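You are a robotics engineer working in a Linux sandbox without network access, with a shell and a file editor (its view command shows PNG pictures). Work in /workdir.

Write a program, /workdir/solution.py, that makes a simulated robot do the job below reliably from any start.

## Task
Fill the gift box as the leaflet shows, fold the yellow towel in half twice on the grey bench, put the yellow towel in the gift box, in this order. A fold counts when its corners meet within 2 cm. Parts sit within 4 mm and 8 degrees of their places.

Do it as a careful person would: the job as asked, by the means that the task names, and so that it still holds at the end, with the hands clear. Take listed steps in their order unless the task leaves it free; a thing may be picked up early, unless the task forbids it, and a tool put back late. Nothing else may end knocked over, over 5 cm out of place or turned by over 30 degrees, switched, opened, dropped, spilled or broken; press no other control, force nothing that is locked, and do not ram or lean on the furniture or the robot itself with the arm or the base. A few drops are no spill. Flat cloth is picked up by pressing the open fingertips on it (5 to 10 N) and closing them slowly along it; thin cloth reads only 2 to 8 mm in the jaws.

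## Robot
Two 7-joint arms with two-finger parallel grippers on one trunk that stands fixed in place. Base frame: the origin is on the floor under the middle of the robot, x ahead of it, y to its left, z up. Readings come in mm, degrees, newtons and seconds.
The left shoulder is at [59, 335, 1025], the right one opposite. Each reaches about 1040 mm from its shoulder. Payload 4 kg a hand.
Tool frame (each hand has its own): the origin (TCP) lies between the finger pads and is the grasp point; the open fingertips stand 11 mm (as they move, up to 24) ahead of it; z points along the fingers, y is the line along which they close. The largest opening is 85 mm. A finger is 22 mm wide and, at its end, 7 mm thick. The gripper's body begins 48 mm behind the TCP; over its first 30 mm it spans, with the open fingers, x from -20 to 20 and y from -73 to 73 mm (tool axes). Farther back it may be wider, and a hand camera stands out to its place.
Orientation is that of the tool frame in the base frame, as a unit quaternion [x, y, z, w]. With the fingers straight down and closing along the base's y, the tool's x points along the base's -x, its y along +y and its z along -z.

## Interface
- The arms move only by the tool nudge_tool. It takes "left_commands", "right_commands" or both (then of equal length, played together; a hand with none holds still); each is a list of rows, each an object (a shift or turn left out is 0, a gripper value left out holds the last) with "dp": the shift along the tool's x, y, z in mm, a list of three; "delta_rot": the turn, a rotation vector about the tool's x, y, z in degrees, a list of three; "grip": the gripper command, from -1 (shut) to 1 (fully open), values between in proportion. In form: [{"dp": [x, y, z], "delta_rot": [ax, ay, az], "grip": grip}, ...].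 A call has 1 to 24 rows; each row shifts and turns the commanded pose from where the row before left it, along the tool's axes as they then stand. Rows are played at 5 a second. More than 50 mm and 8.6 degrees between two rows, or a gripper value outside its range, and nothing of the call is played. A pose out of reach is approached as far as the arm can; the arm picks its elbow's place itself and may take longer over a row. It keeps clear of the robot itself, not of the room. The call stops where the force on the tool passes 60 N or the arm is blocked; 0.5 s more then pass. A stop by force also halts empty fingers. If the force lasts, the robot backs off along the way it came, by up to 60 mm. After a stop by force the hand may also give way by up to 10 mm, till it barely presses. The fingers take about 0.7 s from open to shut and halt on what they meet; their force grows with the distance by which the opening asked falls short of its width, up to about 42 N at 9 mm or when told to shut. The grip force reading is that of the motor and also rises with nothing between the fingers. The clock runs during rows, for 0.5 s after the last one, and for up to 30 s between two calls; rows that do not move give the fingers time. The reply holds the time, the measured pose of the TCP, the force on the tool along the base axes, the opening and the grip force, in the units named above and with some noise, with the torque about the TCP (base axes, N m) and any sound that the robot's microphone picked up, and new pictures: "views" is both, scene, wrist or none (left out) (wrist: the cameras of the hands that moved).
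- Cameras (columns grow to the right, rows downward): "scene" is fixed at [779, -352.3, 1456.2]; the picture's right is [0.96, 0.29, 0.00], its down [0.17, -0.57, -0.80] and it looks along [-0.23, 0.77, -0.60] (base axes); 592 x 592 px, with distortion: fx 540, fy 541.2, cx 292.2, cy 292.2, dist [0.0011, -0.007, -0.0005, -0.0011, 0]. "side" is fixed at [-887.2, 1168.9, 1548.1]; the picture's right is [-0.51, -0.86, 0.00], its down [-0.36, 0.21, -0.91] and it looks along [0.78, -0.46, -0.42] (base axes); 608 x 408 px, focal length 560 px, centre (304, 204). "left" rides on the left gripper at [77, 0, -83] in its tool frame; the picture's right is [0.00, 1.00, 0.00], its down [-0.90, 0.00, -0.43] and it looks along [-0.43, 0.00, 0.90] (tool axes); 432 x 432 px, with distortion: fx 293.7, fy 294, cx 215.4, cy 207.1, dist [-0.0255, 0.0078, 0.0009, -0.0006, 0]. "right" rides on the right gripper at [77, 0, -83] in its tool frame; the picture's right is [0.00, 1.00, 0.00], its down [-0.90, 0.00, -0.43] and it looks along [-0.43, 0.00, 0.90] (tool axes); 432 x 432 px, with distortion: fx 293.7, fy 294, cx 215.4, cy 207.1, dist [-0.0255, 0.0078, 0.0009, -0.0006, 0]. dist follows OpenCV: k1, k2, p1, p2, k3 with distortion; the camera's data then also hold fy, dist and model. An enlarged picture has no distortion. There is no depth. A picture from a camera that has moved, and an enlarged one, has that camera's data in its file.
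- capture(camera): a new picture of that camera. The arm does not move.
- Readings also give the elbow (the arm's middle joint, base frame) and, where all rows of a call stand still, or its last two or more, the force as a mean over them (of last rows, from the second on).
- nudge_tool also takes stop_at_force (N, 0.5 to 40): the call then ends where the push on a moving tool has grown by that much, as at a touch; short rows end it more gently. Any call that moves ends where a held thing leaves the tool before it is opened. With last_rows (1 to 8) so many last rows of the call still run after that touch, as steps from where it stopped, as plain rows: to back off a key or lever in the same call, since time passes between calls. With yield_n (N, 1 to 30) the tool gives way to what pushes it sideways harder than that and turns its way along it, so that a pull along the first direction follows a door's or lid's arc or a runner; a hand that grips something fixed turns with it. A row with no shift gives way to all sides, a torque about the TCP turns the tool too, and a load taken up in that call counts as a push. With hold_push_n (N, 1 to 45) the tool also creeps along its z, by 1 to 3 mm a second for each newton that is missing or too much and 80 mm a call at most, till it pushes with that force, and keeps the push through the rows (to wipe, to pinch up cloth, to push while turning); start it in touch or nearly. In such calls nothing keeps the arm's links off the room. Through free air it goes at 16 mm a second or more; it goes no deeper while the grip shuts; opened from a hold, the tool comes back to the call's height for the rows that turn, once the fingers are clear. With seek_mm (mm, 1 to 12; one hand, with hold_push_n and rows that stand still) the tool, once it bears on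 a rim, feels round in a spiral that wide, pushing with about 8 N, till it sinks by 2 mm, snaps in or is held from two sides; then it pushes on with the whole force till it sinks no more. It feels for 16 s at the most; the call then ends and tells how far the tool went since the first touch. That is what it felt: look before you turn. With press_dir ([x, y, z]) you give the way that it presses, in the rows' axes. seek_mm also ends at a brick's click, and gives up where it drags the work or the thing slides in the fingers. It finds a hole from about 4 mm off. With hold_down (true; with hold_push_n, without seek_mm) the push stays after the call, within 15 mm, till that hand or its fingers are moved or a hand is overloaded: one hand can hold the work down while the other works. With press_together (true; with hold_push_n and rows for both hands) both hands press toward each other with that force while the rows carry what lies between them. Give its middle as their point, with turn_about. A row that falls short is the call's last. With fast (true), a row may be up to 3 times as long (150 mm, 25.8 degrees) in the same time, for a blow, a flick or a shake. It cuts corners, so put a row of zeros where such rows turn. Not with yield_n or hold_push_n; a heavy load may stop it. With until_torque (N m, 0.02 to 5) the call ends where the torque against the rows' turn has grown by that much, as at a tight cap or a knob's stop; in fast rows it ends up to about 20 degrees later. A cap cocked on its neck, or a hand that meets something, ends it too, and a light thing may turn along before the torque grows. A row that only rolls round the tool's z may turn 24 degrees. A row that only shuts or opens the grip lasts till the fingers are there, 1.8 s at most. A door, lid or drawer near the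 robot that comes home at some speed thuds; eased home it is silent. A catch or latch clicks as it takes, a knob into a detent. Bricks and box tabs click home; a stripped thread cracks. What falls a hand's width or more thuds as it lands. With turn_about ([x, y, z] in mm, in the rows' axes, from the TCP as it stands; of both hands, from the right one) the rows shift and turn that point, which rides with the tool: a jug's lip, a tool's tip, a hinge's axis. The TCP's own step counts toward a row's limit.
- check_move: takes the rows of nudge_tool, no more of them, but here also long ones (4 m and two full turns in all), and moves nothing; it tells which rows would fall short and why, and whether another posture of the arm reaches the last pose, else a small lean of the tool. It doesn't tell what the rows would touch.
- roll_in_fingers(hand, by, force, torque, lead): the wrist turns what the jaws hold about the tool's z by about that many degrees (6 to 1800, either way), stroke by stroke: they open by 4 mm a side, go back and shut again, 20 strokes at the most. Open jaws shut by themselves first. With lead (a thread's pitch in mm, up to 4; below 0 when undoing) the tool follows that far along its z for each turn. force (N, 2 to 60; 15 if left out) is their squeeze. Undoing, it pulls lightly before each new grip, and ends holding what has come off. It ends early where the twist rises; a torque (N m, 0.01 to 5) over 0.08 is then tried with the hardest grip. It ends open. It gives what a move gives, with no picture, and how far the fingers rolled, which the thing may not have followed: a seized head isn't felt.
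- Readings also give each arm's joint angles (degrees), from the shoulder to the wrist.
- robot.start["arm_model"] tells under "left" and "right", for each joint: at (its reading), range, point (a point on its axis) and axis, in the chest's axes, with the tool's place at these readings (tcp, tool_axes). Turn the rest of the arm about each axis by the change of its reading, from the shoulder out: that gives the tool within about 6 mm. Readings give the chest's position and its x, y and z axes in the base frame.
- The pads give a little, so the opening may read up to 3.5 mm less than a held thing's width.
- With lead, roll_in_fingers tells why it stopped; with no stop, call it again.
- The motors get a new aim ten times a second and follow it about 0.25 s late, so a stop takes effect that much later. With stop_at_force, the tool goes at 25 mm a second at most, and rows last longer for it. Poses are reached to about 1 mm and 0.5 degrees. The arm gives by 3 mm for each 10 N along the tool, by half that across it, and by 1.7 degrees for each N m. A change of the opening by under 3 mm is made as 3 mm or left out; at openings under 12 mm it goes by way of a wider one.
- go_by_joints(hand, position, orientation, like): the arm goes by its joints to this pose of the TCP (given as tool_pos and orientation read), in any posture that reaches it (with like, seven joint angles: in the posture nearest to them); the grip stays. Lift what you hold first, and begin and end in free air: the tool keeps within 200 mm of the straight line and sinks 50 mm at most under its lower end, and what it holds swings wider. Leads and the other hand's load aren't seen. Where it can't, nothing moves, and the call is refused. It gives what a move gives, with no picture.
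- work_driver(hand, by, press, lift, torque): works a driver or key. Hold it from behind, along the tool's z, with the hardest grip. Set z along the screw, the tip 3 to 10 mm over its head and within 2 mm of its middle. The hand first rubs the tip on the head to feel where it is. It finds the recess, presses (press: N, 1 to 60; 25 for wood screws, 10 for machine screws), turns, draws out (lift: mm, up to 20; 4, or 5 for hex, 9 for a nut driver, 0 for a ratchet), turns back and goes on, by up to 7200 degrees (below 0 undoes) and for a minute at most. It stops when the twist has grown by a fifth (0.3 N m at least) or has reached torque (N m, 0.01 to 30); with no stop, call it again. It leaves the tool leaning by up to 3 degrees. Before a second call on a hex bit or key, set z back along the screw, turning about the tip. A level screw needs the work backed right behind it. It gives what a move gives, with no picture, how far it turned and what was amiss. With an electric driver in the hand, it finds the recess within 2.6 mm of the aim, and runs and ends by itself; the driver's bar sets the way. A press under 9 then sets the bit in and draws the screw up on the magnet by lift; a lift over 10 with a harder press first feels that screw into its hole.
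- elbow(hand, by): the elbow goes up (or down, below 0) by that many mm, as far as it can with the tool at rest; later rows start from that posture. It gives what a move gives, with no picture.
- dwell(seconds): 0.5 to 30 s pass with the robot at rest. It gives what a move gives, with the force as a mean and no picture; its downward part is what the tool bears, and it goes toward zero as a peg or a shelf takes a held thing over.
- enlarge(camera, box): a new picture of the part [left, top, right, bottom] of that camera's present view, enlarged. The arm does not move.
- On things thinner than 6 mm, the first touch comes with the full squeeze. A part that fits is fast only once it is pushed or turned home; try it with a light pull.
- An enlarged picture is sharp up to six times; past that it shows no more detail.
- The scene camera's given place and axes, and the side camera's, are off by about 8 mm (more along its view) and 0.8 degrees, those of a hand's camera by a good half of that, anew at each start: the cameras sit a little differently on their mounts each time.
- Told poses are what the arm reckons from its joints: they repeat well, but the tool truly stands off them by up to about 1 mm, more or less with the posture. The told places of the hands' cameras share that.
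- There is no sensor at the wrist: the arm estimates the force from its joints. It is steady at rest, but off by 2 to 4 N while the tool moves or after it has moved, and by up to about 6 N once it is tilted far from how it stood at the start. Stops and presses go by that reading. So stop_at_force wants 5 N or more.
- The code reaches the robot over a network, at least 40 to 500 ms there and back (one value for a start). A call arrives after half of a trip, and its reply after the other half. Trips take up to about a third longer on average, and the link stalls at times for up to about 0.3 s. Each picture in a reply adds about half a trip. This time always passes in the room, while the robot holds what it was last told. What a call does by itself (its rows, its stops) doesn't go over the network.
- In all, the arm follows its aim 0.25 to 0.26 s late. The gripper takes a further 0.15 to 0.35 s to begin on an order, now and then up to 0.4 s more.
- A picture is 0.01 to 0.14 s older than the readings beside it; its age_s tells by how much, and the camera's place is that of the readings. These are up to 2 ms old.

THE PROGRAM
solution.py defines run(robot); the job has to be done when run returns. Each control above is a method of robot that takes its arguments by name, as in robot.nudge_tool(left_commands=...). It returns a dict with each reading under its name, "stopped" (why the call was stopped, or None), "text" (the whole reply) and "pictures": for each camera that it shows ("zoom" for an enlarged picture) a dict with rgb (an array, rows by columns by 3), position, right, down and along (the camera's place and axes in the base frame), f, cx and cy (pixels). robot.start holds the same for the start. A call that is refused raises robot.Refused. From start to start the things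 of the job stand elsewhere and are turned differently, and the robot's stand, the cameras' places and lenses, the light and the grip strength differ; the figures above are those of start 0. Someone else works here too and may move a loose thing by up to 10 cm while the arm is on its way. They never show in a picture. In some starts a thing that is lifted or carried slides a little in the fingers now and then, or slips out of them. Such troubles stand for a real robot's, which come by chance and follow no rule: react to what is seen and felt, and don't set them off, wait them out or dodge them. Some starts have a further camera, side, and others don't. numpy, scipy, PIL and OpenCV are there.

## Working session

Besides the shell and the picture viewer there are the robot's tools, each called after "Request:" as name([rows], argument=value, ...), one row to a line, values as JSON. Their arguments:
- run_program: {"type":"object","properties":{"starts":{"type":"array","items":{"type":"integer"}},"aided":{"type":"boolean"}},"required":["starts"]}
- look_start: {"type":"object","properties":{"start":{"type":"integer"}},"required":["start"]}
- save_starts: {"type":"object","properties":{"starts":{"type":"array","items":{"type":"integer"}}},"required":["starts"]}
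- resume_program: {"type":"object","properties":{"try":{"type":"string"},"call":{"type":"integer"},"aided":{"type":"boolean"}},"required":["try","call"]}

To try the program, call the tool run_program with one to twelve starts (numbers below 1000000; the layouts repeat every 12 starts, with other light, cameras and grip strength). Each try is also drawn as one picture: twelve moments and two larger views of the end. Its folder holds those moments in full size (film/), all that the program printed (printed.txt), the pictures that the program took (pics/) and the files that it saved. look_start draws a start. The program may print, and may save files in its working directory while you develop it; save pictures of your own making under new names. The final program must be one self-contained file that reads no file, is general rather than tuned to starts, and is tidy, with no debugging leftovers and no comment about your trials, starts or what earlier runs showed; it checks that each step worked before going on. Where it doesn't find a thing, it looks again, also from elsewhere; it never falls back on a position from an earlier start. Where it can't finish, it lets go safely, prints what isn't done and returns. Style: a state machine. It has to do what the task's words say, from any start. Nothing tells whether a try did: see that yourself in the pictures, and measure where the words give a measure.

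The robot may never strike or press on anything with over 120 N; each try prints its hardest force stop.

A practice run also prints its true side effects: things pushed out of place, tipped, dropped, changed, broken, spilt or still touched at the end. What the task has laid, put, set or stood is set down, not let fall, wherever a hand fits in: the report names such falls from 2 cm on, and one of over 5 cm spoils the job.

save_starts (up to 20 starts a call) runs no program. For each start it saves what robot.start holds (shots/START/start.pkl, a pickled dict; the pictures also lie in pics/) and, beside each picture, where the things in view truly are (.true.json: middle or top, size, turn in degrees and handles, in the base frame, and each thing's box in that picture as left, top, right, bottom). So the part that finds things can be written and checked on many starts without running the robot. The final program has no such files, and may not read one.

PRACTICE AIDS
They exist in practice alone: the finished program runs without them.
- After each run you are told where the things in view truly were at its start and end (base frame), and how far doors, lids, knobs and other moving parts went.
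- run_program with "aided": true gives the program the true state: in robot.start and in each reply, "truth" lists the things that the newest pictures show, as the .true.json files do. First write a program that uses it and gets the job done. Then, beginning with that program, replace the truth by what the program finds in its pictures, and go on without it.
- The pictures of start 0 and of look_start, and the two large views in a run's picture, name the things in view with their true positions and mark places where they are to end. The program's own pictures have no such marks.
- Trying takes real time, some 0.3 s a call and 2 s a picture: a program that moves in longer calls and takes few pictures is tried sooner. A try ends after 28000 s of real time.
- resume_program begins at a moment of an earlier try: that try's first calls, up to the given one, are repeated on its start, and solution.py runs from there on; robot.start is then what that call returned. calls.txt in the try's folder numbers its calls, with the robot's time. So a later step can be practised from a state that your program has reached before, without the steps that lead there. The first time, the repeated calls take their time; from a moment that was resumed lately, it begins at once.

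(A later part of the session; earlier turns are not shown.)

Request:
run_program(starts=[0,1,3,7,10,11], aided=true)

```text
start 0: the program ran to its end; ended at 0 s after 0 calls; force stops 0; side effects: none; picture: runs/010_start0/film.png
truly, at the start (base frame, mm): gift box middle [738.0, 257.0, 758.0], turned 33.0 degrees; orange souvenir cup middle [350.0, 728.0, 780.0], turned -128.0 degrees; green sticker roll middle [271.0, 662.0, 772.0], turned -164.0 degrees; purple pin box middle [140.0, 599.0, 755.0], turned -57.0 degrees; pink bead box middle [412.0, 661.0, 770.0], turned -128.0 degrees; red face paint stick middle [474.0, 711.0, 749.0], turned 45.0 degrees; blue face paint stick middle [225.0, 592.0, 784.0], turned 169.0 degrees; black face paint stick middle [307.0, 552.0, 775.0], turned -155.0 degrees; teal face paint stick middle [289.0, 747.0, 784.0], turned -62.0 degrees; yellow towel middle [533.0, 498.0, 769.0], its own corners [[469.0, 410.0, 744.0], [542.0, 488.0, 742.0], [575.0, 604.0, 756.0], [504.0, 439.0, 800.0]], 16% lying open; grey bench top [912.0, 361.0, 740.0], turned -45.0 degrees; gift box top [779.0, 284.0, 744.0], turned 33.0 degrees; keepsake board middle [308.0, 689.0, 751.0], turned -45.0 degrees
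truly, at the end (base frame, mm): gift box middle [738.0, 257.0, 758.0], turned 33.0 degrees; orange souvenir cup middle [350.0, 728.0, 780.0], turned -128.0 degrees; green sticker roll middle [271.0, 662.0, 772.0], turned -164.0 degrees; purple pin box middle [140.0, 599.0, 755.0], turned -57.0 degrees; pink bead box middle [412.0, 661.0, 770.0], turned -128.0 degrees; red face paint stick middle [474.0, 711.0, 749.0], turned 45.0 degrees; blue face paint stick middle [225.0, 592.0, 784.0], turned 169.0 degrees; black face paint stick middle [307.0, 552.0, 775.0], turned -155.0 degrees; teal face paint stick middle [289.0, 747.0, 784.0], turned -62.0 degrees; yellow towel middle [533.0, 498.0, 769.0], its own corners [[469.0, 410.0, 744.0], [542.0, 488.0, 742.0], [575.0, 604.0, 756.0], [504.0, 439.0, 800.0]], 16% lying open; grey bench top [912.0, 361.0, 740.0], turned -45.0 degrees; gift box top [779.0, 284.0, 744.0], turned 33.0 degrees; keepsake board middle [308.0, 689.0, 751.0], turned -45.0 degrees
^
<run_path>.Trouble: no ik [array([321.81727984, 144.87319575, 950.        ])]

start 1: the program ran to its end; ended at 0 s after 0 calls; force stops 0; side effects: none; picture: runs/010_start1/film.png
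truly, at the start (base frame, mm): gift box middle [783.0, 183.0, 758.0], turned -46.0 degrees; orange souvenir cup middle [462.0, 789.0, 760.0], turned -38.0 degrees; green sticker roll middle [330.0, 659.0, 772.0], turned 119.0 degrees; purple pin box middle [298.0, 603.0, 774.0], turned 140.0 degrees; pink bead box middle [378.0, 694.0, 779.0], turned -62.0 degrees; red face paint stick middle [367.0, 776.0, 775.0], turned -134.0 degrees; blue face paint stick middle [188.0, 590.0, 775.0], turned 135.0 degrees; black face paint stick middle [373.0, 600.0, 784.0], turned -135.0 degrees; teal face paint stick middle [290.0, 468.0, 775.0], turned -145.0 degrees; yellow towel middle [572.0, 416.0, 771.0], its own corners [[503.0, 330.0, 743.0], [582.0, 407.0, 743.0], [622.0, 511.0, 753.0], [535.0, 372.0, 808.0]], 17% lying open; grey bench top [948.0, 325.0, 740.0], turned -45.0 degrees; gift box top [817.0, 148.0, 744.0], turned -46.0 degrees; keepsake board middle [343.0, 633.0, 751.0], turned -45.0 degrees; leaflet middle [766.0, 615.0, 873.0], turned -48.0 degrees
truly, at the end (base frame, mm): gift box middle [783.0, 183.0, 758.0], turned -46.0 degrees; orange souvenir cup middle [462.0, 789.0, 760.0], turned -38.0 degrees; green sticker roll middle [330.0, 659.0, 772.0], turned 119.0 degrees; purple pin box middle [298.0, 603.0, 774.0], turned 140.0 degrees; pink bead box middle [378.0, 694.0, 779.0], turned -62.0 degrees; red face paint stick middle [367.0, 776.0, 775.0], turned -134.0 degrees; blue face paint stick middle [188.0, 590.0, 775.0], turned 135.0 degrees; black face paint stick middle [373.0, 600.0, 784.0], turned -135.0 degrees; teal face paint stick middle [290.0, 468.0, 775.0], turned -145.0 degrees; yellow towel middle [572.0, 416.0, 771.0],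 its own corners [[503.0, 330.0, 743.0], [582.0, 407.0, 743.0], [622.0, 511.0, 753.0], [535.0, 372.0, 808.0]], 17% lying open; grey bench top [948.0, 325.0, 740.0], turned -45.0 degrees; gift box top [817.0, 148.0, 744.0], turned -46.0 degrees; keepsake board middle [343.0, 633.0, 751.0], turned -45.0 degrees; leaflet middle [766.0, 615.0, 873.0], turned -48.0 degrees
^
<run_path>.Trouble: no ik [array([381.31727984,  85.37319575, 950.        ])]

start 3: the program ran to its end; ended at 0 s after 0 calls; force stops 0; side effects: none; picture: runs/010_start3/film.png
truly, at the start (base frame, mm): gift box middle [767.0, 231.0, 758.0], turned 21.0 degrees; orange souvenir cup middle [382.0, 762.0, 780.0], turned 92.0 degrees; green sticker roll middle [293.0, 640.0, 772.0], turned 46.0 degrees; purple pin box middle [236.0, 613.0, 774.0], turned -42.0 degrees; pink bead box middle [419.0, 670.0, 779.0], turned -33.0 degrees; red face paint stick middle [259.0, 506.0, 775.0], turned -33.0 degrees; blue face paint stick middle [201.0, 679.0, 775.0], turned 160.0 degrees; black face paint stick middle [353.0, 682.0, 784.0], turned 58.0 degrees; teal face paint stick middle [209.0, 550.0, 775.0], turned -56.0 degrees; yellow towel middle [539.0, 490.0, 762.0], its own corners [[467.0, 407.0, 743.0], [553.0, 472.0, 743.0], [599.0, 587.0, 743.0], [392.0, 437.0, 743.0]], 29% lying open; grey bench top [912.0, 361.0, 740.0], turned -45.0 degrees; gift box top [813.0, 248.0, 744.0], turned 21.0 degrees; keepsake board middle [330.0, 666.0, 751.0], turned -42.0 degrees
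truly, at the end (base frame, mm): gift box middle [767.0, 231.0, 758.0], turned 21.0 degrees; orange souvenir cup middle [382.0, 762.0, 780.0], turned 92.0 degrees; green sticker roll middle [293.0, 640.0, 772.0], turned 46.0 degrees; purple pin box middle [236.0, 613.0, 774.0], turned -42.0 degrees; pink bead box middle [419.0, 670.0, 779.0], turned -33.0 degrees; red face paint stick middle [259.0, 506.0, 775.0], turned -33.0 degrees; blue face paint stick middle [201.0, 679.0, 775.0], turned 160.0 degrees; black face paint stick middle [353.0, 682.0, 784.0], turned 58.0 degrees; teal face paint stick middle [209.0, 550.0, 775.0], turned -56.0 degrees; yellow towel middle [539.0, 490.0, 762.0], its own corners [[467.0, 407.0, 743.0], [553.0, 472.0, 743.0], [599.0, 587.0, 743.0], [392.0, 437.0, 743.0]], 29% lying open; grey bench top [912.0, 361.0, 740.0], turned -45.0 degrees; gift box top [813.0, 248.0, 744.0], turned 21.0 degrees; keepsake board middle [330.0, 666.0, 751.0], turned -42.0 degrees
^
<run_path>.Trouble: no ik [array([349.31727984, 117.37319575, 950.        ])]

start 7: the program ran to its end; ended at 0 s after 0 calls; force stops 0; side effects: none; picture: runs/010_start7/film.png
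truly, at the start (base frame, mm): gift box middle [801.0, 200.0, 758.0], turned 21.0 degrees; orange souvenir cup middle [403.0, 741.0, 780.0], turned 19.0 degrees; green sticker roll middle [260.0, 683.0, 772.0], turned 124.0 degrees; purple pin box middle [241.0, 570.0, 774.0], turned 32.0 degrees; pink bead box middle [266.0, 771.0, 762.0], turned -60.0 degrees; red face paint stick middle [342.0, 694.0, 784.0], turned 150.0 degrees; blue face paint stick middle [366.0, 618.0, 784.0], turned 99.0 degrees; black face paint stick middle [458.0, 719.0, 784.0], turned 56.0 degrees; teal face paint stick middle [319.0, 797.0, 775.0], turned 48.0 degrees; yellow towel middle [573.0, 432.0, 770.0], its own corners [[514.0, 338.0, 743.0], [583.0, 424.0, 742.0], [613.0, 537.0, 754.0], [545.0, 387.0, 810.0]], 17% lying open; grey bench top [912.0, 361.0, 740.0], turned -45.0 degrees; gift box top [846.0, 217.0, 744.0], turned 21.0 degrees; keepsake board middle [326.0, 662.0, 751.0], turned -41.0 degrees
truly, at the end (base frame, mm): gift box middle [801.0, 200.0, 758.0], turned 21.0 degrees; orange souvenir cup middle [403.0, 741.0, 780.0], turned 19.0 degrees; green sticker roll middle [260.0, 683.0, 772.0], turned 124.0 degrees; purple pin box middle [241.0, 570.0, 774.0], turned 32.0 degrees; pink bead box middle [266.0, 771.0, 762.0], turned -60.0 degrees; red face paint stick middle [342.0, 694.0, 784.0], turned 150.0 degrees; blue face paint stick middle [366.0, 618.0, 784.0], turned 99.0 degrees; black face paint stick middle [458.0, 719.0, 784.0], turned 56.0 degrees; teal face paint stick middle [319.0, 797.0, 775.0], turned 48.0 degrees; yellow towel middle [573.0, 432.0, 770.0], its own corners [[514.0, 338.0, 743.0], [583.0, 424.0, 742.0], [613.0, 537.0,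 754.0], [545.0, 387.0, 810.0]], 17% lying open; grey bench top [912.0, 361.0, 740.0], turned -45.0 degrees; gift box top [846.0, 217.0, 744.0], turned 21.0 degrees; keepsake board middle [326.0, 662.0, 751.0], turned -41.0 degrees
^
<run_path>.Trouble: no ik [array([381.81727984,  84.87319575, 950.        ])]

start 10: the program ran to its end; ended at 0 s after 0 calls; force stops 0; side effects: none; picture: runs/010_start10/film.png
truly, at the start (base frame, mm): gift box middle [808.0, 240.0, 758.0], turned 45.0 degrees; orange souvenir cup middle [256.0, 867.0, 760.0], turned 40.0 degrees; green sticker roll middle [230.0, 715.0, 772.0], turned -43.0 degrees; purple pin box middle [277.0, 582.0, 769.0], turned -12.0 degrees; pink bead box middle [276.0, 765.0, 779.0], turned -43.0 degrees; red face paint stick middle [233.0, 647.0, 784.0], turned 26.0 degrees; blue face paint stick middle [314.0, 684.0, 784.0], turned 42.0 degrees; black face paint stick middle [279.0, 480.0, 775.0], turned 17.0 degrees; teal face paint stick middle [139.0, 621.0, 775.0], turned 68.0 degrees; yellow towel middle [487.0, 526.0, 766.0], its own corners [[408.0, 451.0, 743.0], [499.0, 510.0, 743.0], [544.0, 625.0, 743.0], [431.0, 536.0, 803.0]], 23% lying open; grey bench top [877.0, 396.0, 740.0], turned -45.0 degrees; gift box top [843.0, 275.0, 744.0], turned 45.0 degrees; keepsake board middle [279.0, 717.0, 751.0], turned -43.0 degrees
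truly, at the end (base frame, mm): gift box middle [808.0, 240.0, 758.0], turned 45.0 degrees; orange souvenir cup middle [256.0, 867.0, 760.0], turned 40.0 degrees; green sticker roll middle [230.0, 715.0, 772.0], turned -43.0 degrees; purple pin box middle [277.0, 582.0, 769.0], turned -12.0 degrees; pink bead box middle [276.0, 765.0, 779.0], turned -43.0 degrees; red face paint stick middle [233.0, 647.0, 784.0], turned 26.0 degrees; blue face paint stick middle [314.0, 684.0, 784.0], turned 42.0 degrees; black face paint stick middle [279.0, 480.0, 775.0], turned 17.0 degrees; teal face paint stick middle [139.0, 621.0, 775.0], turned 68.0 degrees; yellow towel middle [487.0, 526.0, 766.0], its own corners [[408.0, 451.0, 743.0], [499.0, 510.0, 743.0], [544.0, 625.0, 743.0], [431.0, 536.0, 803.0]], 23% lying open; grey bench top [877.0, 396.0, 740.0], turned -45.0 degrees; gift box top [843.0, 275.0, 744.0], turned 45.0 degrees; keepsake board middle [279.0, 717.0, 751.0], turned -43.0 degrees
^
<run_path>.Trouble: no ik [array([365.31727984, 101.37319575, 950.        ])]

start 11: the program ran to its end; ended at 0 s after 0 calls; force stops 0; side effects: none; picture: runs/010_start11/film.png
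truly, at the start (base frame, mm): gift box middle [779.0, 220.0, 758.0], turned -64.0 degrees; orange souvenir cup middle [392.0, 849.0, 760.0], turned -36.0 degrees; green sticker roll middle [289.0, 659.0, 772.0], turned 95.0 degrees; purple pin box middle [184.0, 628.0, 774.0], turned 23.0 degrees; pink bead box middle [306.0, 739.0, 779.0], turned 66.0 degrees; red face paint stick middle [282.0, 524.0, 775.0], turned 168.0 degrees; blue face paint stick middle [227.0, 738.0, 749.0], turned -135.0 degrees; black face paint stick middle [339.0, 587.0, 775.0], turned 5.0 degrees; teal face paint stick middle [198.0, 572.0, 775.0], turned -67.0 degrees; yellow towel middle [626.0, 504.0, 764.0], its own corners [[586.0, 402.0, 743.0], [643.0, 500.0, 743.0], [635.0, 616.0, 743.0], [537.0, 401.0, 743.0]], 26% lying open; grey bench top [912.0, 361.0, 740.0], turned -45.0 degrees; gift box top [801.0, 176.0, 744.0], turned -64.0 degrees; keepsake board middle [308.0, 668.0, 751.0], turned -45.0 degrees
truly, at the end (base frame, mm): gift box middle [779.0, 220.0, 758.0], turned -64.0 degrees; orange souvenir cup middle [392.0, 849.0, 760.0], turned -36.0 degrees; green sticker roll middle [289.0, 659.0, 772.0], turned 95.0 degrees; purple pin box middle [184.0, 628.0, 774.0], turned 23.0 degrees; pink bead box middle [306.0, 739.0, 779.0], turned 66.0 degrees; red face paint stick middle [282.0, 524.0, 775.0], turned 168.0 degrees; blue face paint stick middle [227.0, 738.0, 749.0], turned -135.0 degrees; black face paint stick middle [339.0, 587.0, 775.0], turned 5.0 degrees; teal face paint stick middle [198.0, 572.0, 775.0], turned -67.0 degrees; yellow towel middle [626.0, 504.0, 764.0], its own corners [[586.0, 402.0, 743.0], [643.0, 500.0, 743.0], [635.0, 616.0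, 743.0], [537.0, 401.0, 743.0]], 26% lying open; grey bench top [912.0, 361.0, 740.0], turned -45.0 degrees; gift box top [801.0, 176.0, 744.0], turned -64.0 degrees; keepsake board middle [308.0, 668.0, 751.0], turned -45.0 degrees
^
<run_path>.Trouble: no ik [array([360.81727984, 105.87319575, 950.        ])]
```

```bash
cd /workdir; dev/lg 010 'PINCH\|HANG\|ITER\|STOP\|FINAL\|!\|Trouble\|Error\|real' | grep -v "stops so far"
```

```text
== runs/010_start0
<run_path>.Trouble: no ik [array([321.81727984,144.87319575,950.        ])]
[0 0] real 0
== runs/010_start1
<run_path>.Trouble: no ik [array([381.31727984, 85.37319575,950.        ])]
[0 0] real 0
== runs/010_start10
<run_path>.Trouble: no ik [array([365.31727984,101.37319575,950.        ])]
[0 0] real 0
== runs/010_start11
<run_path>.Trouble: no ik [array([360.81727984,105.87319575,950.        ])]
[0 0] real 0
== runs/010_start3
<run_path>.Trouble: no ik [array([349.31727984,117.37319575,950.        ])]
[0 0] real 0
== runs/010_start7
<run_path>.Trouble: no ik [array([381.81727984, 84.87319575,950.        ])]
[0 0] real 0
```

```bash
cd /workdir; ls; ls dev; wc -l dev/*.py
```

```text
__pycache__
dev
pics
runs
shots
solution.py
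start0
v
base0.py
d_exp.py
d_rec.py
e1.py
e2.py
e3.py
e4.py
e5.py
e6.py
e7.py
lg
lib.py
m_geo.py
m_kin.py
m_out.py
m_rig.py
mk
mont.py
pk
t_cl.py
t_kin.py
t_m.py
t_p.py
t_p1.py
t_sz.py
   63 dev/base0.py
   45 dev/d_exp.py
   40 dev/d_rec.py
   19 dev/e1.py
   24 dev/e2.py
   46 dev/e3.py
  104 dev/e4.py
   78 dev/e5.py
  150 dev/e6.py
  117 dev/e7.py
    7 dev/lib.py
  106 dev/m_geo.py
   93 dev/m_kin.py
   79 dev/m_out.py
  174 dev/m_rig.py
   15 dev/mont.py
   15 dev/t_cl.py
   15 dev/t_kin.py
   15 dev/t_m.py
   12 dev/t_p.py
    6 dev/t_p1.py
    9 dev/t_sz.py
 1232 total
```

```bash
cd /workdir/dev; cat m_geo.py m_kin.py m_rig.py
```

```text
import math

import cv2
import numpy as np
from scipy import ndimage, optimize
from scipy.spatial.transform import Rotation

UP = np.array([0.0, 0.0, 1.0])


# ---------------------------------------------------------------- geometry

def norm(v):
    return float(np.linalg.norm(v))


def unit(v):
    v = np.asarray(v, float)
    return v / (np.linalg.norm(v, axis=-1, keepdims=True) + 1e-12)


def level(v):
    """The horizontal part of a vector."""
    return np.array([v[0], v[1], 0.0])


def at_height(p, z):
    return np.array([p[0], p[1], z], float)


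def heading(deg):
    return np.array([math.cos(math.radians(deg)), math.sin(math.radians(deg)), 0.0])


def azimuth(v):
    return math.degrees(math.atan2(v[1], v[0]))


def wrap(deg):
    return (deg + 180.0) % 360.0 - 180.0


def from_rotvec(rad):
    return cv2.Rodrigues(np.asarray(rad, float))[0]


def to_rotvec(R):
    return Rotation.from_matrix(R).as_rotvec()


def turn(axis, deg):
    return from_rotvec(unit(axis) * math.radians(deg))


def angle_between(a, b):
    return math.degrees(math.acos(np.clip(unit(a) @ unit(b), -1, 1)))


def turn_between(Ra, Rb):
    return math.degrees(math.acos(np.clip((np.trace(Ra.T @ Rb) - 1) / 2, -1, 1)))


def frame(z, x):
    """The axes (as columns) with this z and with x as near as can be to the given one."""
    z = unit(z)
    x = unit(np.asarray(x, float) - z * (z @ x))
    return np.column_stack([x, np.cross(z, x), z])


def tool_down(camera_side, lean=0.0, towards=None):
    """Fingers down, the camera on the side with this azimuth; the fingers then lean by `lean` degrees."""
    R = frame(-UP, heading(camera_side))
    return turn(np.cross(heading(camera_side if towards is None else towards), UP), lean) @ R


class Pose:
    """A rigid placement: a position in mm and axes as columns."""

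    def __init__(self, p, R=None):
        self.p = np.array(p, float)
        self.R = np.eye(3) if R is None else np.array(R, float)

    def __mul__(self, other):
        return Pose(self.p + self.R @ other.p, self.R @ other.R)

    def inverse(self):
        return Pose(-self.R.T @ self.p, self.R.T)

    def apply(self, points):
        return np.asarray(points, float) @ self.R.T + self.p

    def local(self, points):
        return (np.asarray(points, float) - self.p) @ self.R

    def shifted(self, d):
        return Pose(self.p + d, self.R)

    def backed(self, mm):
        return Pose(self.p - mm * self.R[:, 2], self.R)

    def nudged(self, x):
        """Shifted by x[:3] (mm) and turned about its own origin by x[3:] (rad), in the outer axes."""
        return Pose(self.p + x[:3], from_rotvec(x[3:6]) @ self.R)

    def towards(self, other, t):
        return Pose(self.p + t * (other.p - self.p), self.R @ from_rotvec(t * to_rotvec(self.R.T @ other.R)))


# ---------------------------------------------------------------- arm kinematics

def turns_about(axis, rad):
    """A stack of rotation matrices about the y (1) or z (2) axis."""
    c, s = np.cos(rad), np.sin(rad)
    i, j = (0, 1) if axis == 2 else (2, 0)
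    R = np.zeros(np.shape(rad) + (3, 3))
    R[..., axis, axis] = 1
    R[..., i, i], R[..., i, j], R[..., j, i], R[..., j, j] = c, -s, s, c
    return R


class Kinematics:
    """The arm as a ball shoulder, an elbow and a ball wrist; good to a few degrees."""

    SWIVELS = np.radians(np.arange(-80, 81, 10))

    def __init__(self, model, chest):
        point, axis = np.array(model["point"]) + chest, np.array(model["axis"])
        tcp = np.array(model["tcp"]) + chest
        self.shoulder = at_height(point[0], point[1][2])
        self.upper, self.fore = norm(point[3] - self.shoulder), norm(point[5] - point[3])
        self.hand = norm(tcp - point[5])
        self.sign = np.ones(7)
        self.sign[0::2] = np.sign([axis[0][2], axis[2] @ (point[3] - point[1]),
                                   axis[4] @ (point[5] - point[3]), axis[6] @ (tcp - point[5])])
        self.low, self.high = np.array(model["range"], float).T

    def postures(self, pose):
        """Joint angles, elbow places and swivel angles of the postures that reach the pose."""
        wrist = pose.p - self.hand * pose.R[:, 2]
        span = norm(wrist - self.shoulder)
        if not 230 < span < self.upper + self.fore - 8:
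            return np.zeros((0, 7)), np.zeros((0, 3)), np.zeros(0)
        line = (wrist - self.shoulder) / span
        above = unit(UP - line * line[2])
        along = (span ** 2 + self.upper ** 2 - self.fore ** 2) / (2 * span)
        out = np.outer(np.cos(self.SWIVELS), above) + np.outer(np.sin(self.SWIVELS), np.cross(line, above))
        elbow = self.shoulder + along * line + math.sqrt(self.upper ** 2 - along ** 2) * out
        a, b = unit(elbow - self.shoulder), unit(wrist - elbow)
        found = []
        for back in (1, -1):
            q1, q2 = np.arctan2(back * a[:, 1], back * a[:, 0]), back * np.arccos(a[:, 2])
            R = turns_about(2, q1) @ turns_about(1, q2)
            f = np.einsum("nji,nj->ni", R, b)
            q3, q4 = np.arctan2(f[:, 1], f[:, 0]), np.arccos(f[:, 2])
            R = R @ turns_about(2, q3) @ turns_about(1, q4)
            W = R.transpose(0, 2, 1) @ (pose.R * [-1, -1, 1])
            for flip in (1, -1):
                q5 = np.arctan2(flip * W[:, 1, 2], flip * W[:, 0, 2])
                q6 = flip * np.arccos(np.clip(W[:, 2, 2], -1, 1))
                q7 = np.arctan2(flip * W[:, 2, 1], -flip * W[:, 2, 0])
                found.append(np.degrees(np.column_stack([q1, q2, q3, q4, q5, q6, q7])) * self.sign)
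        return np.vstack(found), np.tile(elbow, (4, 1)), np.tile(np.degrees(self.SWIVELS), 4)

    def slack(self, q):
        return np.minimum(q - self.low, self.high - q).min(axis=-1)

    def strain(self, q, swivel):
        """Low for postures with the elbow up and the joints far from their ends."""
        return (np.abs(swivel) * 0.5 + 0.15 * np.abs(q[:, 2]) + 0.1 * np.abs(q[:, 4]) + 0.05 * np.abs(q[:, 6])
                + 3 * np.maximum(0, 18 - self.slack(q)))

    def follow(self, poses, near=None):
        """The best unbroken run of postures through the poses, as (strain, joint angles); None if there is none."""
        cost = runs = None
        for pose in poses:
            q, elbow, swivel = self.postures(pose)
            ok = (self.slack(q) > 5) & (elbow[:, 2] > self.shoulder[2] - 60)
            if not ok.any():
                return None
            q, own = q[ok], self.strain(q[ok], swivel[ok]) / len(poses)
            if runs is None:
                cost = own + (0 if near is None else 0.3 * np.abs(q - near).max(axis=1))
                runs = q[:, None]
                continue
            jump = np.abs(q[:, None] - runs[None, :, -1]).max(axis=2)
            total = cost[None] + np.where(jump < 50, 0.1 * jump, np.inf)
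            best = total.argmin(axis=1)
            cost = total.min(axis=1) + own
            runs = np.concatenate([runs[best], q[:, None]], axis=1)
        return (float(cost.min()), runs[cost.argmin()]) if np.isfinite(cost.min()) else None

    def skeleton(self, q):
        """The shoulder, elbow and wrist, and the tool's pose, at these joint angles."""
        R, points = np.eye(3), [self.shoulder]
        for i, a in enumerate(np.radians(np.asarray(q) * self.sign)):
            R = R @ turns_about(1 if i % 2 else 2, a)
            if i % 2:
                points.append(points[-1] + R[:, 2] * (self.upper, self.fore, self.hand)[i // 2])
        return np.array(points[:3]), Pose(points[3], R * [-1, -1, 1])


# ---------------------------------------------------------------- cameras

class View:
    """One picture with its camera."""

    def __init__(self, picture, camera, mount=None, tool=None):
        self.camera, self.rgb, self.tool = camera, np.ascontiguousarray(picture["rgb"]), tool
        axes = np.column_stack([picture["right"], picture["down"], picture["along"]])
        self.told = Pose(picture["position"], Rotation.from_matrix(axes).as_matrix())
        self.mount = np.zeros(6) if mount is None else mount
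        self.f = np.array([picture["f"], picture.get("fy", picture["f"])], float)
        self.c = np.array([picture["cx"], picture["cy"]], float)
        self.dist = np.array(picture.get("dist", np.zeros(5)), float)
        self.size = np.array(self.rgb.shape[1::-1])
        self.cache = {}

    @property
    def pose(self):
        return self.told * Pose(self.mount[:3], from_rotvec(self.mount[3:]))

    def bend(self, n):
        k1, k2, p1, p2, k3 = self.dist
        x, y = n[..., 0], n[..., 1]
        r2 = np.minimum(x * x + y * y, 2.0)
        k = 1 + r2 * (k1 + r2 * (k2 + r2 * k3))
        return np.stack([x * k + 2 * p1 * x * y + p2 * (r2 + 2 * x * x),
                         y * k + p1 * (r2 + 2 * y * y) + 2 * p2 * x * y], axis=-1)

    def project(self, points, pose=None):
        q = (pose or self.pose).local(points)
        n = q[..., :2] / np.maximum(q[..., 2:], 1.0)
        return (self.bend(n) if self.dist.any() else n) * self.f + self.c

    def rays(self, pixels):
        seen = (np.asarray(pixels, float) - self.c) / self.f
        n = seen.copy()
        for _ in range(3):
            n += seen - self.bend(n)
        return unit(np.concatenate([n, np.ones(n.shape[:-1] + (1,))], axis=-1) @ self.pose.R.T)

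    def on_level(self, pixels, z):
        rays, eye = self.rays(pixels), self.pose.p
        return eye + rays * ((z - eye[2]) / np.minimum(rays[..., 2], -1e-3))[..., None]

    def inside(self, pixels, margin=0.0):
        return ((pixels >= margin) & (pixels <= self.size - 1 - margin)).all(axis=-1)

    def pixels_per_mm(self, point):
        return self.f[0] / max(self.pose.local(point)[2], 1.0)


# ---------------------------------------------------------------- the robot

class Trouble(Exception):
    """A step did not work; the message says what was seen or felt."""


class Arm:
    def __init__(self, rig, name):
        self.rig, self.name = rig, name
        self.kin = Kinematics(rig.robot.start["arm_model"][name], np.array(rig.readings["chest position"]))
        self.aim = self.pose
        self.opening = 85.0

    def read(self, what):
        return np.array(self.rig.readings[f"{self.name}_{what}"], float)

    @property
    def pose(self):
        return Pose(self.read("tool_pos"), Rotation.from_quat(self.read("orientation")).as_matrix())

    @property
    def joints(self):
        return self.read("joint angles")

    @property
    def width(self):
        return float(self.read("width"))

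    @property
    def force(self):
        return self.read("force")


class Rig:
    """The robot's controls, in base-frame poses."""

    def __init__(self, robot):
        self.robot, self.readings = robot, dict(robot.start)
        self.left, self.right = Arm(self, "left"), Arm(self, "right")
        self.mounts = {name: np.zeros(6) for name in ("left", "right", "scene", "side")}
        self.lenses = {name: View(p, name, self.mounts[name]) for name, p in robot.start["pictures"].items()}

    def call(self, control, **arguments):
        reply = getattr(self.robot, control)(**arguments)
        self.readings.update(reply)
        return reply

    def rows(self, paths, speed, spin):
        """Rows that take each arm through its poses, all arms in step; also the pose after each row."""
        rows, poses = {arm: [] for arm in paths}, {arm: [arm.aim] for arm in paths}
        for goals in zip(*paths.values()):
            legs = {arm: (poses[arm][-1], goal) for arm, goal in zip(paths, goals)}
            count = max(max(norm(b.p - a.p) * 5 / speed, turn_between(a.R, b.R) * 5 / spin) for a, b in legs.values())
            count = max(1, math.ceil(count - 1e-6))
            for arm, (a, b) in legs.items():
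                for i in range(count):
                    poses[arm].append(a.towards(b, (i + 1) / count) if i + 1 < count else b)
                    step = poses[arm][-2].inverse() * poses[arm][-1]
                    rows[arm].append({"dp": step.p.tolist(), "delta_rot": np.degrees(to_rotvec(step.R)).tolist()})
        return rows, poses

    def move(self, paths, speed=240.0, spin=41.0, opening=None, **options):
        """Moves the arms along straight legs ({arm: [poses]}, mm/s, deg/s); returns why it stopped, or None."""
        rows, poses = self.rows(paths, speed, spin)
        if opening is not None:
            for arm in paths:
                rows[arm][0]["grip"], arm.opening = grip_command(opening), opening
        total = len(next(iter(rows.values())))
        size = math.ceil(total / math.ceil(total / 24))
        for i in range(0, total, size):
            reply = self.call("nudge_tool", **{f"{a.name}_commands": rows[a][i:i + size] for a in paths}, **options)
            astray = False
            for arm in paths:
                arm.aim = poses[arm][min(i + size, total)]
                if norm(arm.pose.p - arm.aim.p) > 12 or turn_between(arm.pose.R, arm.aim.R) > 5:
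                    astray = True
            if reply["stopped"] or astray:
                for arm in paths:
                    arm.aim = arm.pose
                return reply["stopped"] or "fell short"
        return None

    def swing(self, arm, pose, like):
        """Goes to a pose in free air by the joints."""
        reply = self.call("go_by_joints", hand=arm.name, position=pose.p.tolist(),
                          orientation=Rotation.from_matrix(pose.R).as_quat().tolist(), like=[float(a) for a in like])
        arm.aim = arm.pose if reply["stopped"] else pose
        return reply["stopped"]

    def grip(self, arms, *openings, **options):
        """Sets the fingers to each of the openings in turn."""
        rows = [{"grip": grip_command(mm)} for mm in openings]
        for arm in arms:
            arm.opening = openings[-1]
        return self.call("nudge_tool", **{f"{arm.name}_commands": rows for arm in arms}, **options)["stopped"]

    def tool_of(self, camera):
        return getattr(self, camera).pose if camera in ("left", "right") else None

    def look(self, camera):
        picture = self.call("capture", camera=camera)["pictures"][camera]
        self.lenses[camera] = View(picture, camera, self.mounts[camera], self.tool_of(camera))
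        return self.lenses[camera]

    def look_at(self, camera, point, radius):
        """An enlarged picture of the ball with this centre and radius."""
        lens = self.lenses[camera]
        pose = lens.pose if self.tool_of(camera) is None else self.tool_of(camera) * HAND_CAMERA
        middle, side = lens.project(point, pose), 2 * radius * lens.f[0] / max(pose.local(point)[2], 30.0)
        side = float(np.clip(side, lens.size.min() / 6, lens.size.min()))
        corner = np.clip(middle - side / 2, 0, lens.size - side)
        box = [int(v) for v in (*corner, *(corner + side))]
        picture = self.call("enlarge", camera=camera, box=box)["pictures"]["zoom"]
        return View(picture, camera, self.mounts[camera], self.tool_of(camera))


HAND_CAMERA = Pose([77.0, 0.0, -83.0], frame([-0.431, 0.0, 0.902], [0.0, 1.0, 0.0]))


def grip_command(mm):
    return float(np.clip(mm / 42.5 - 1, -1, 1))
```

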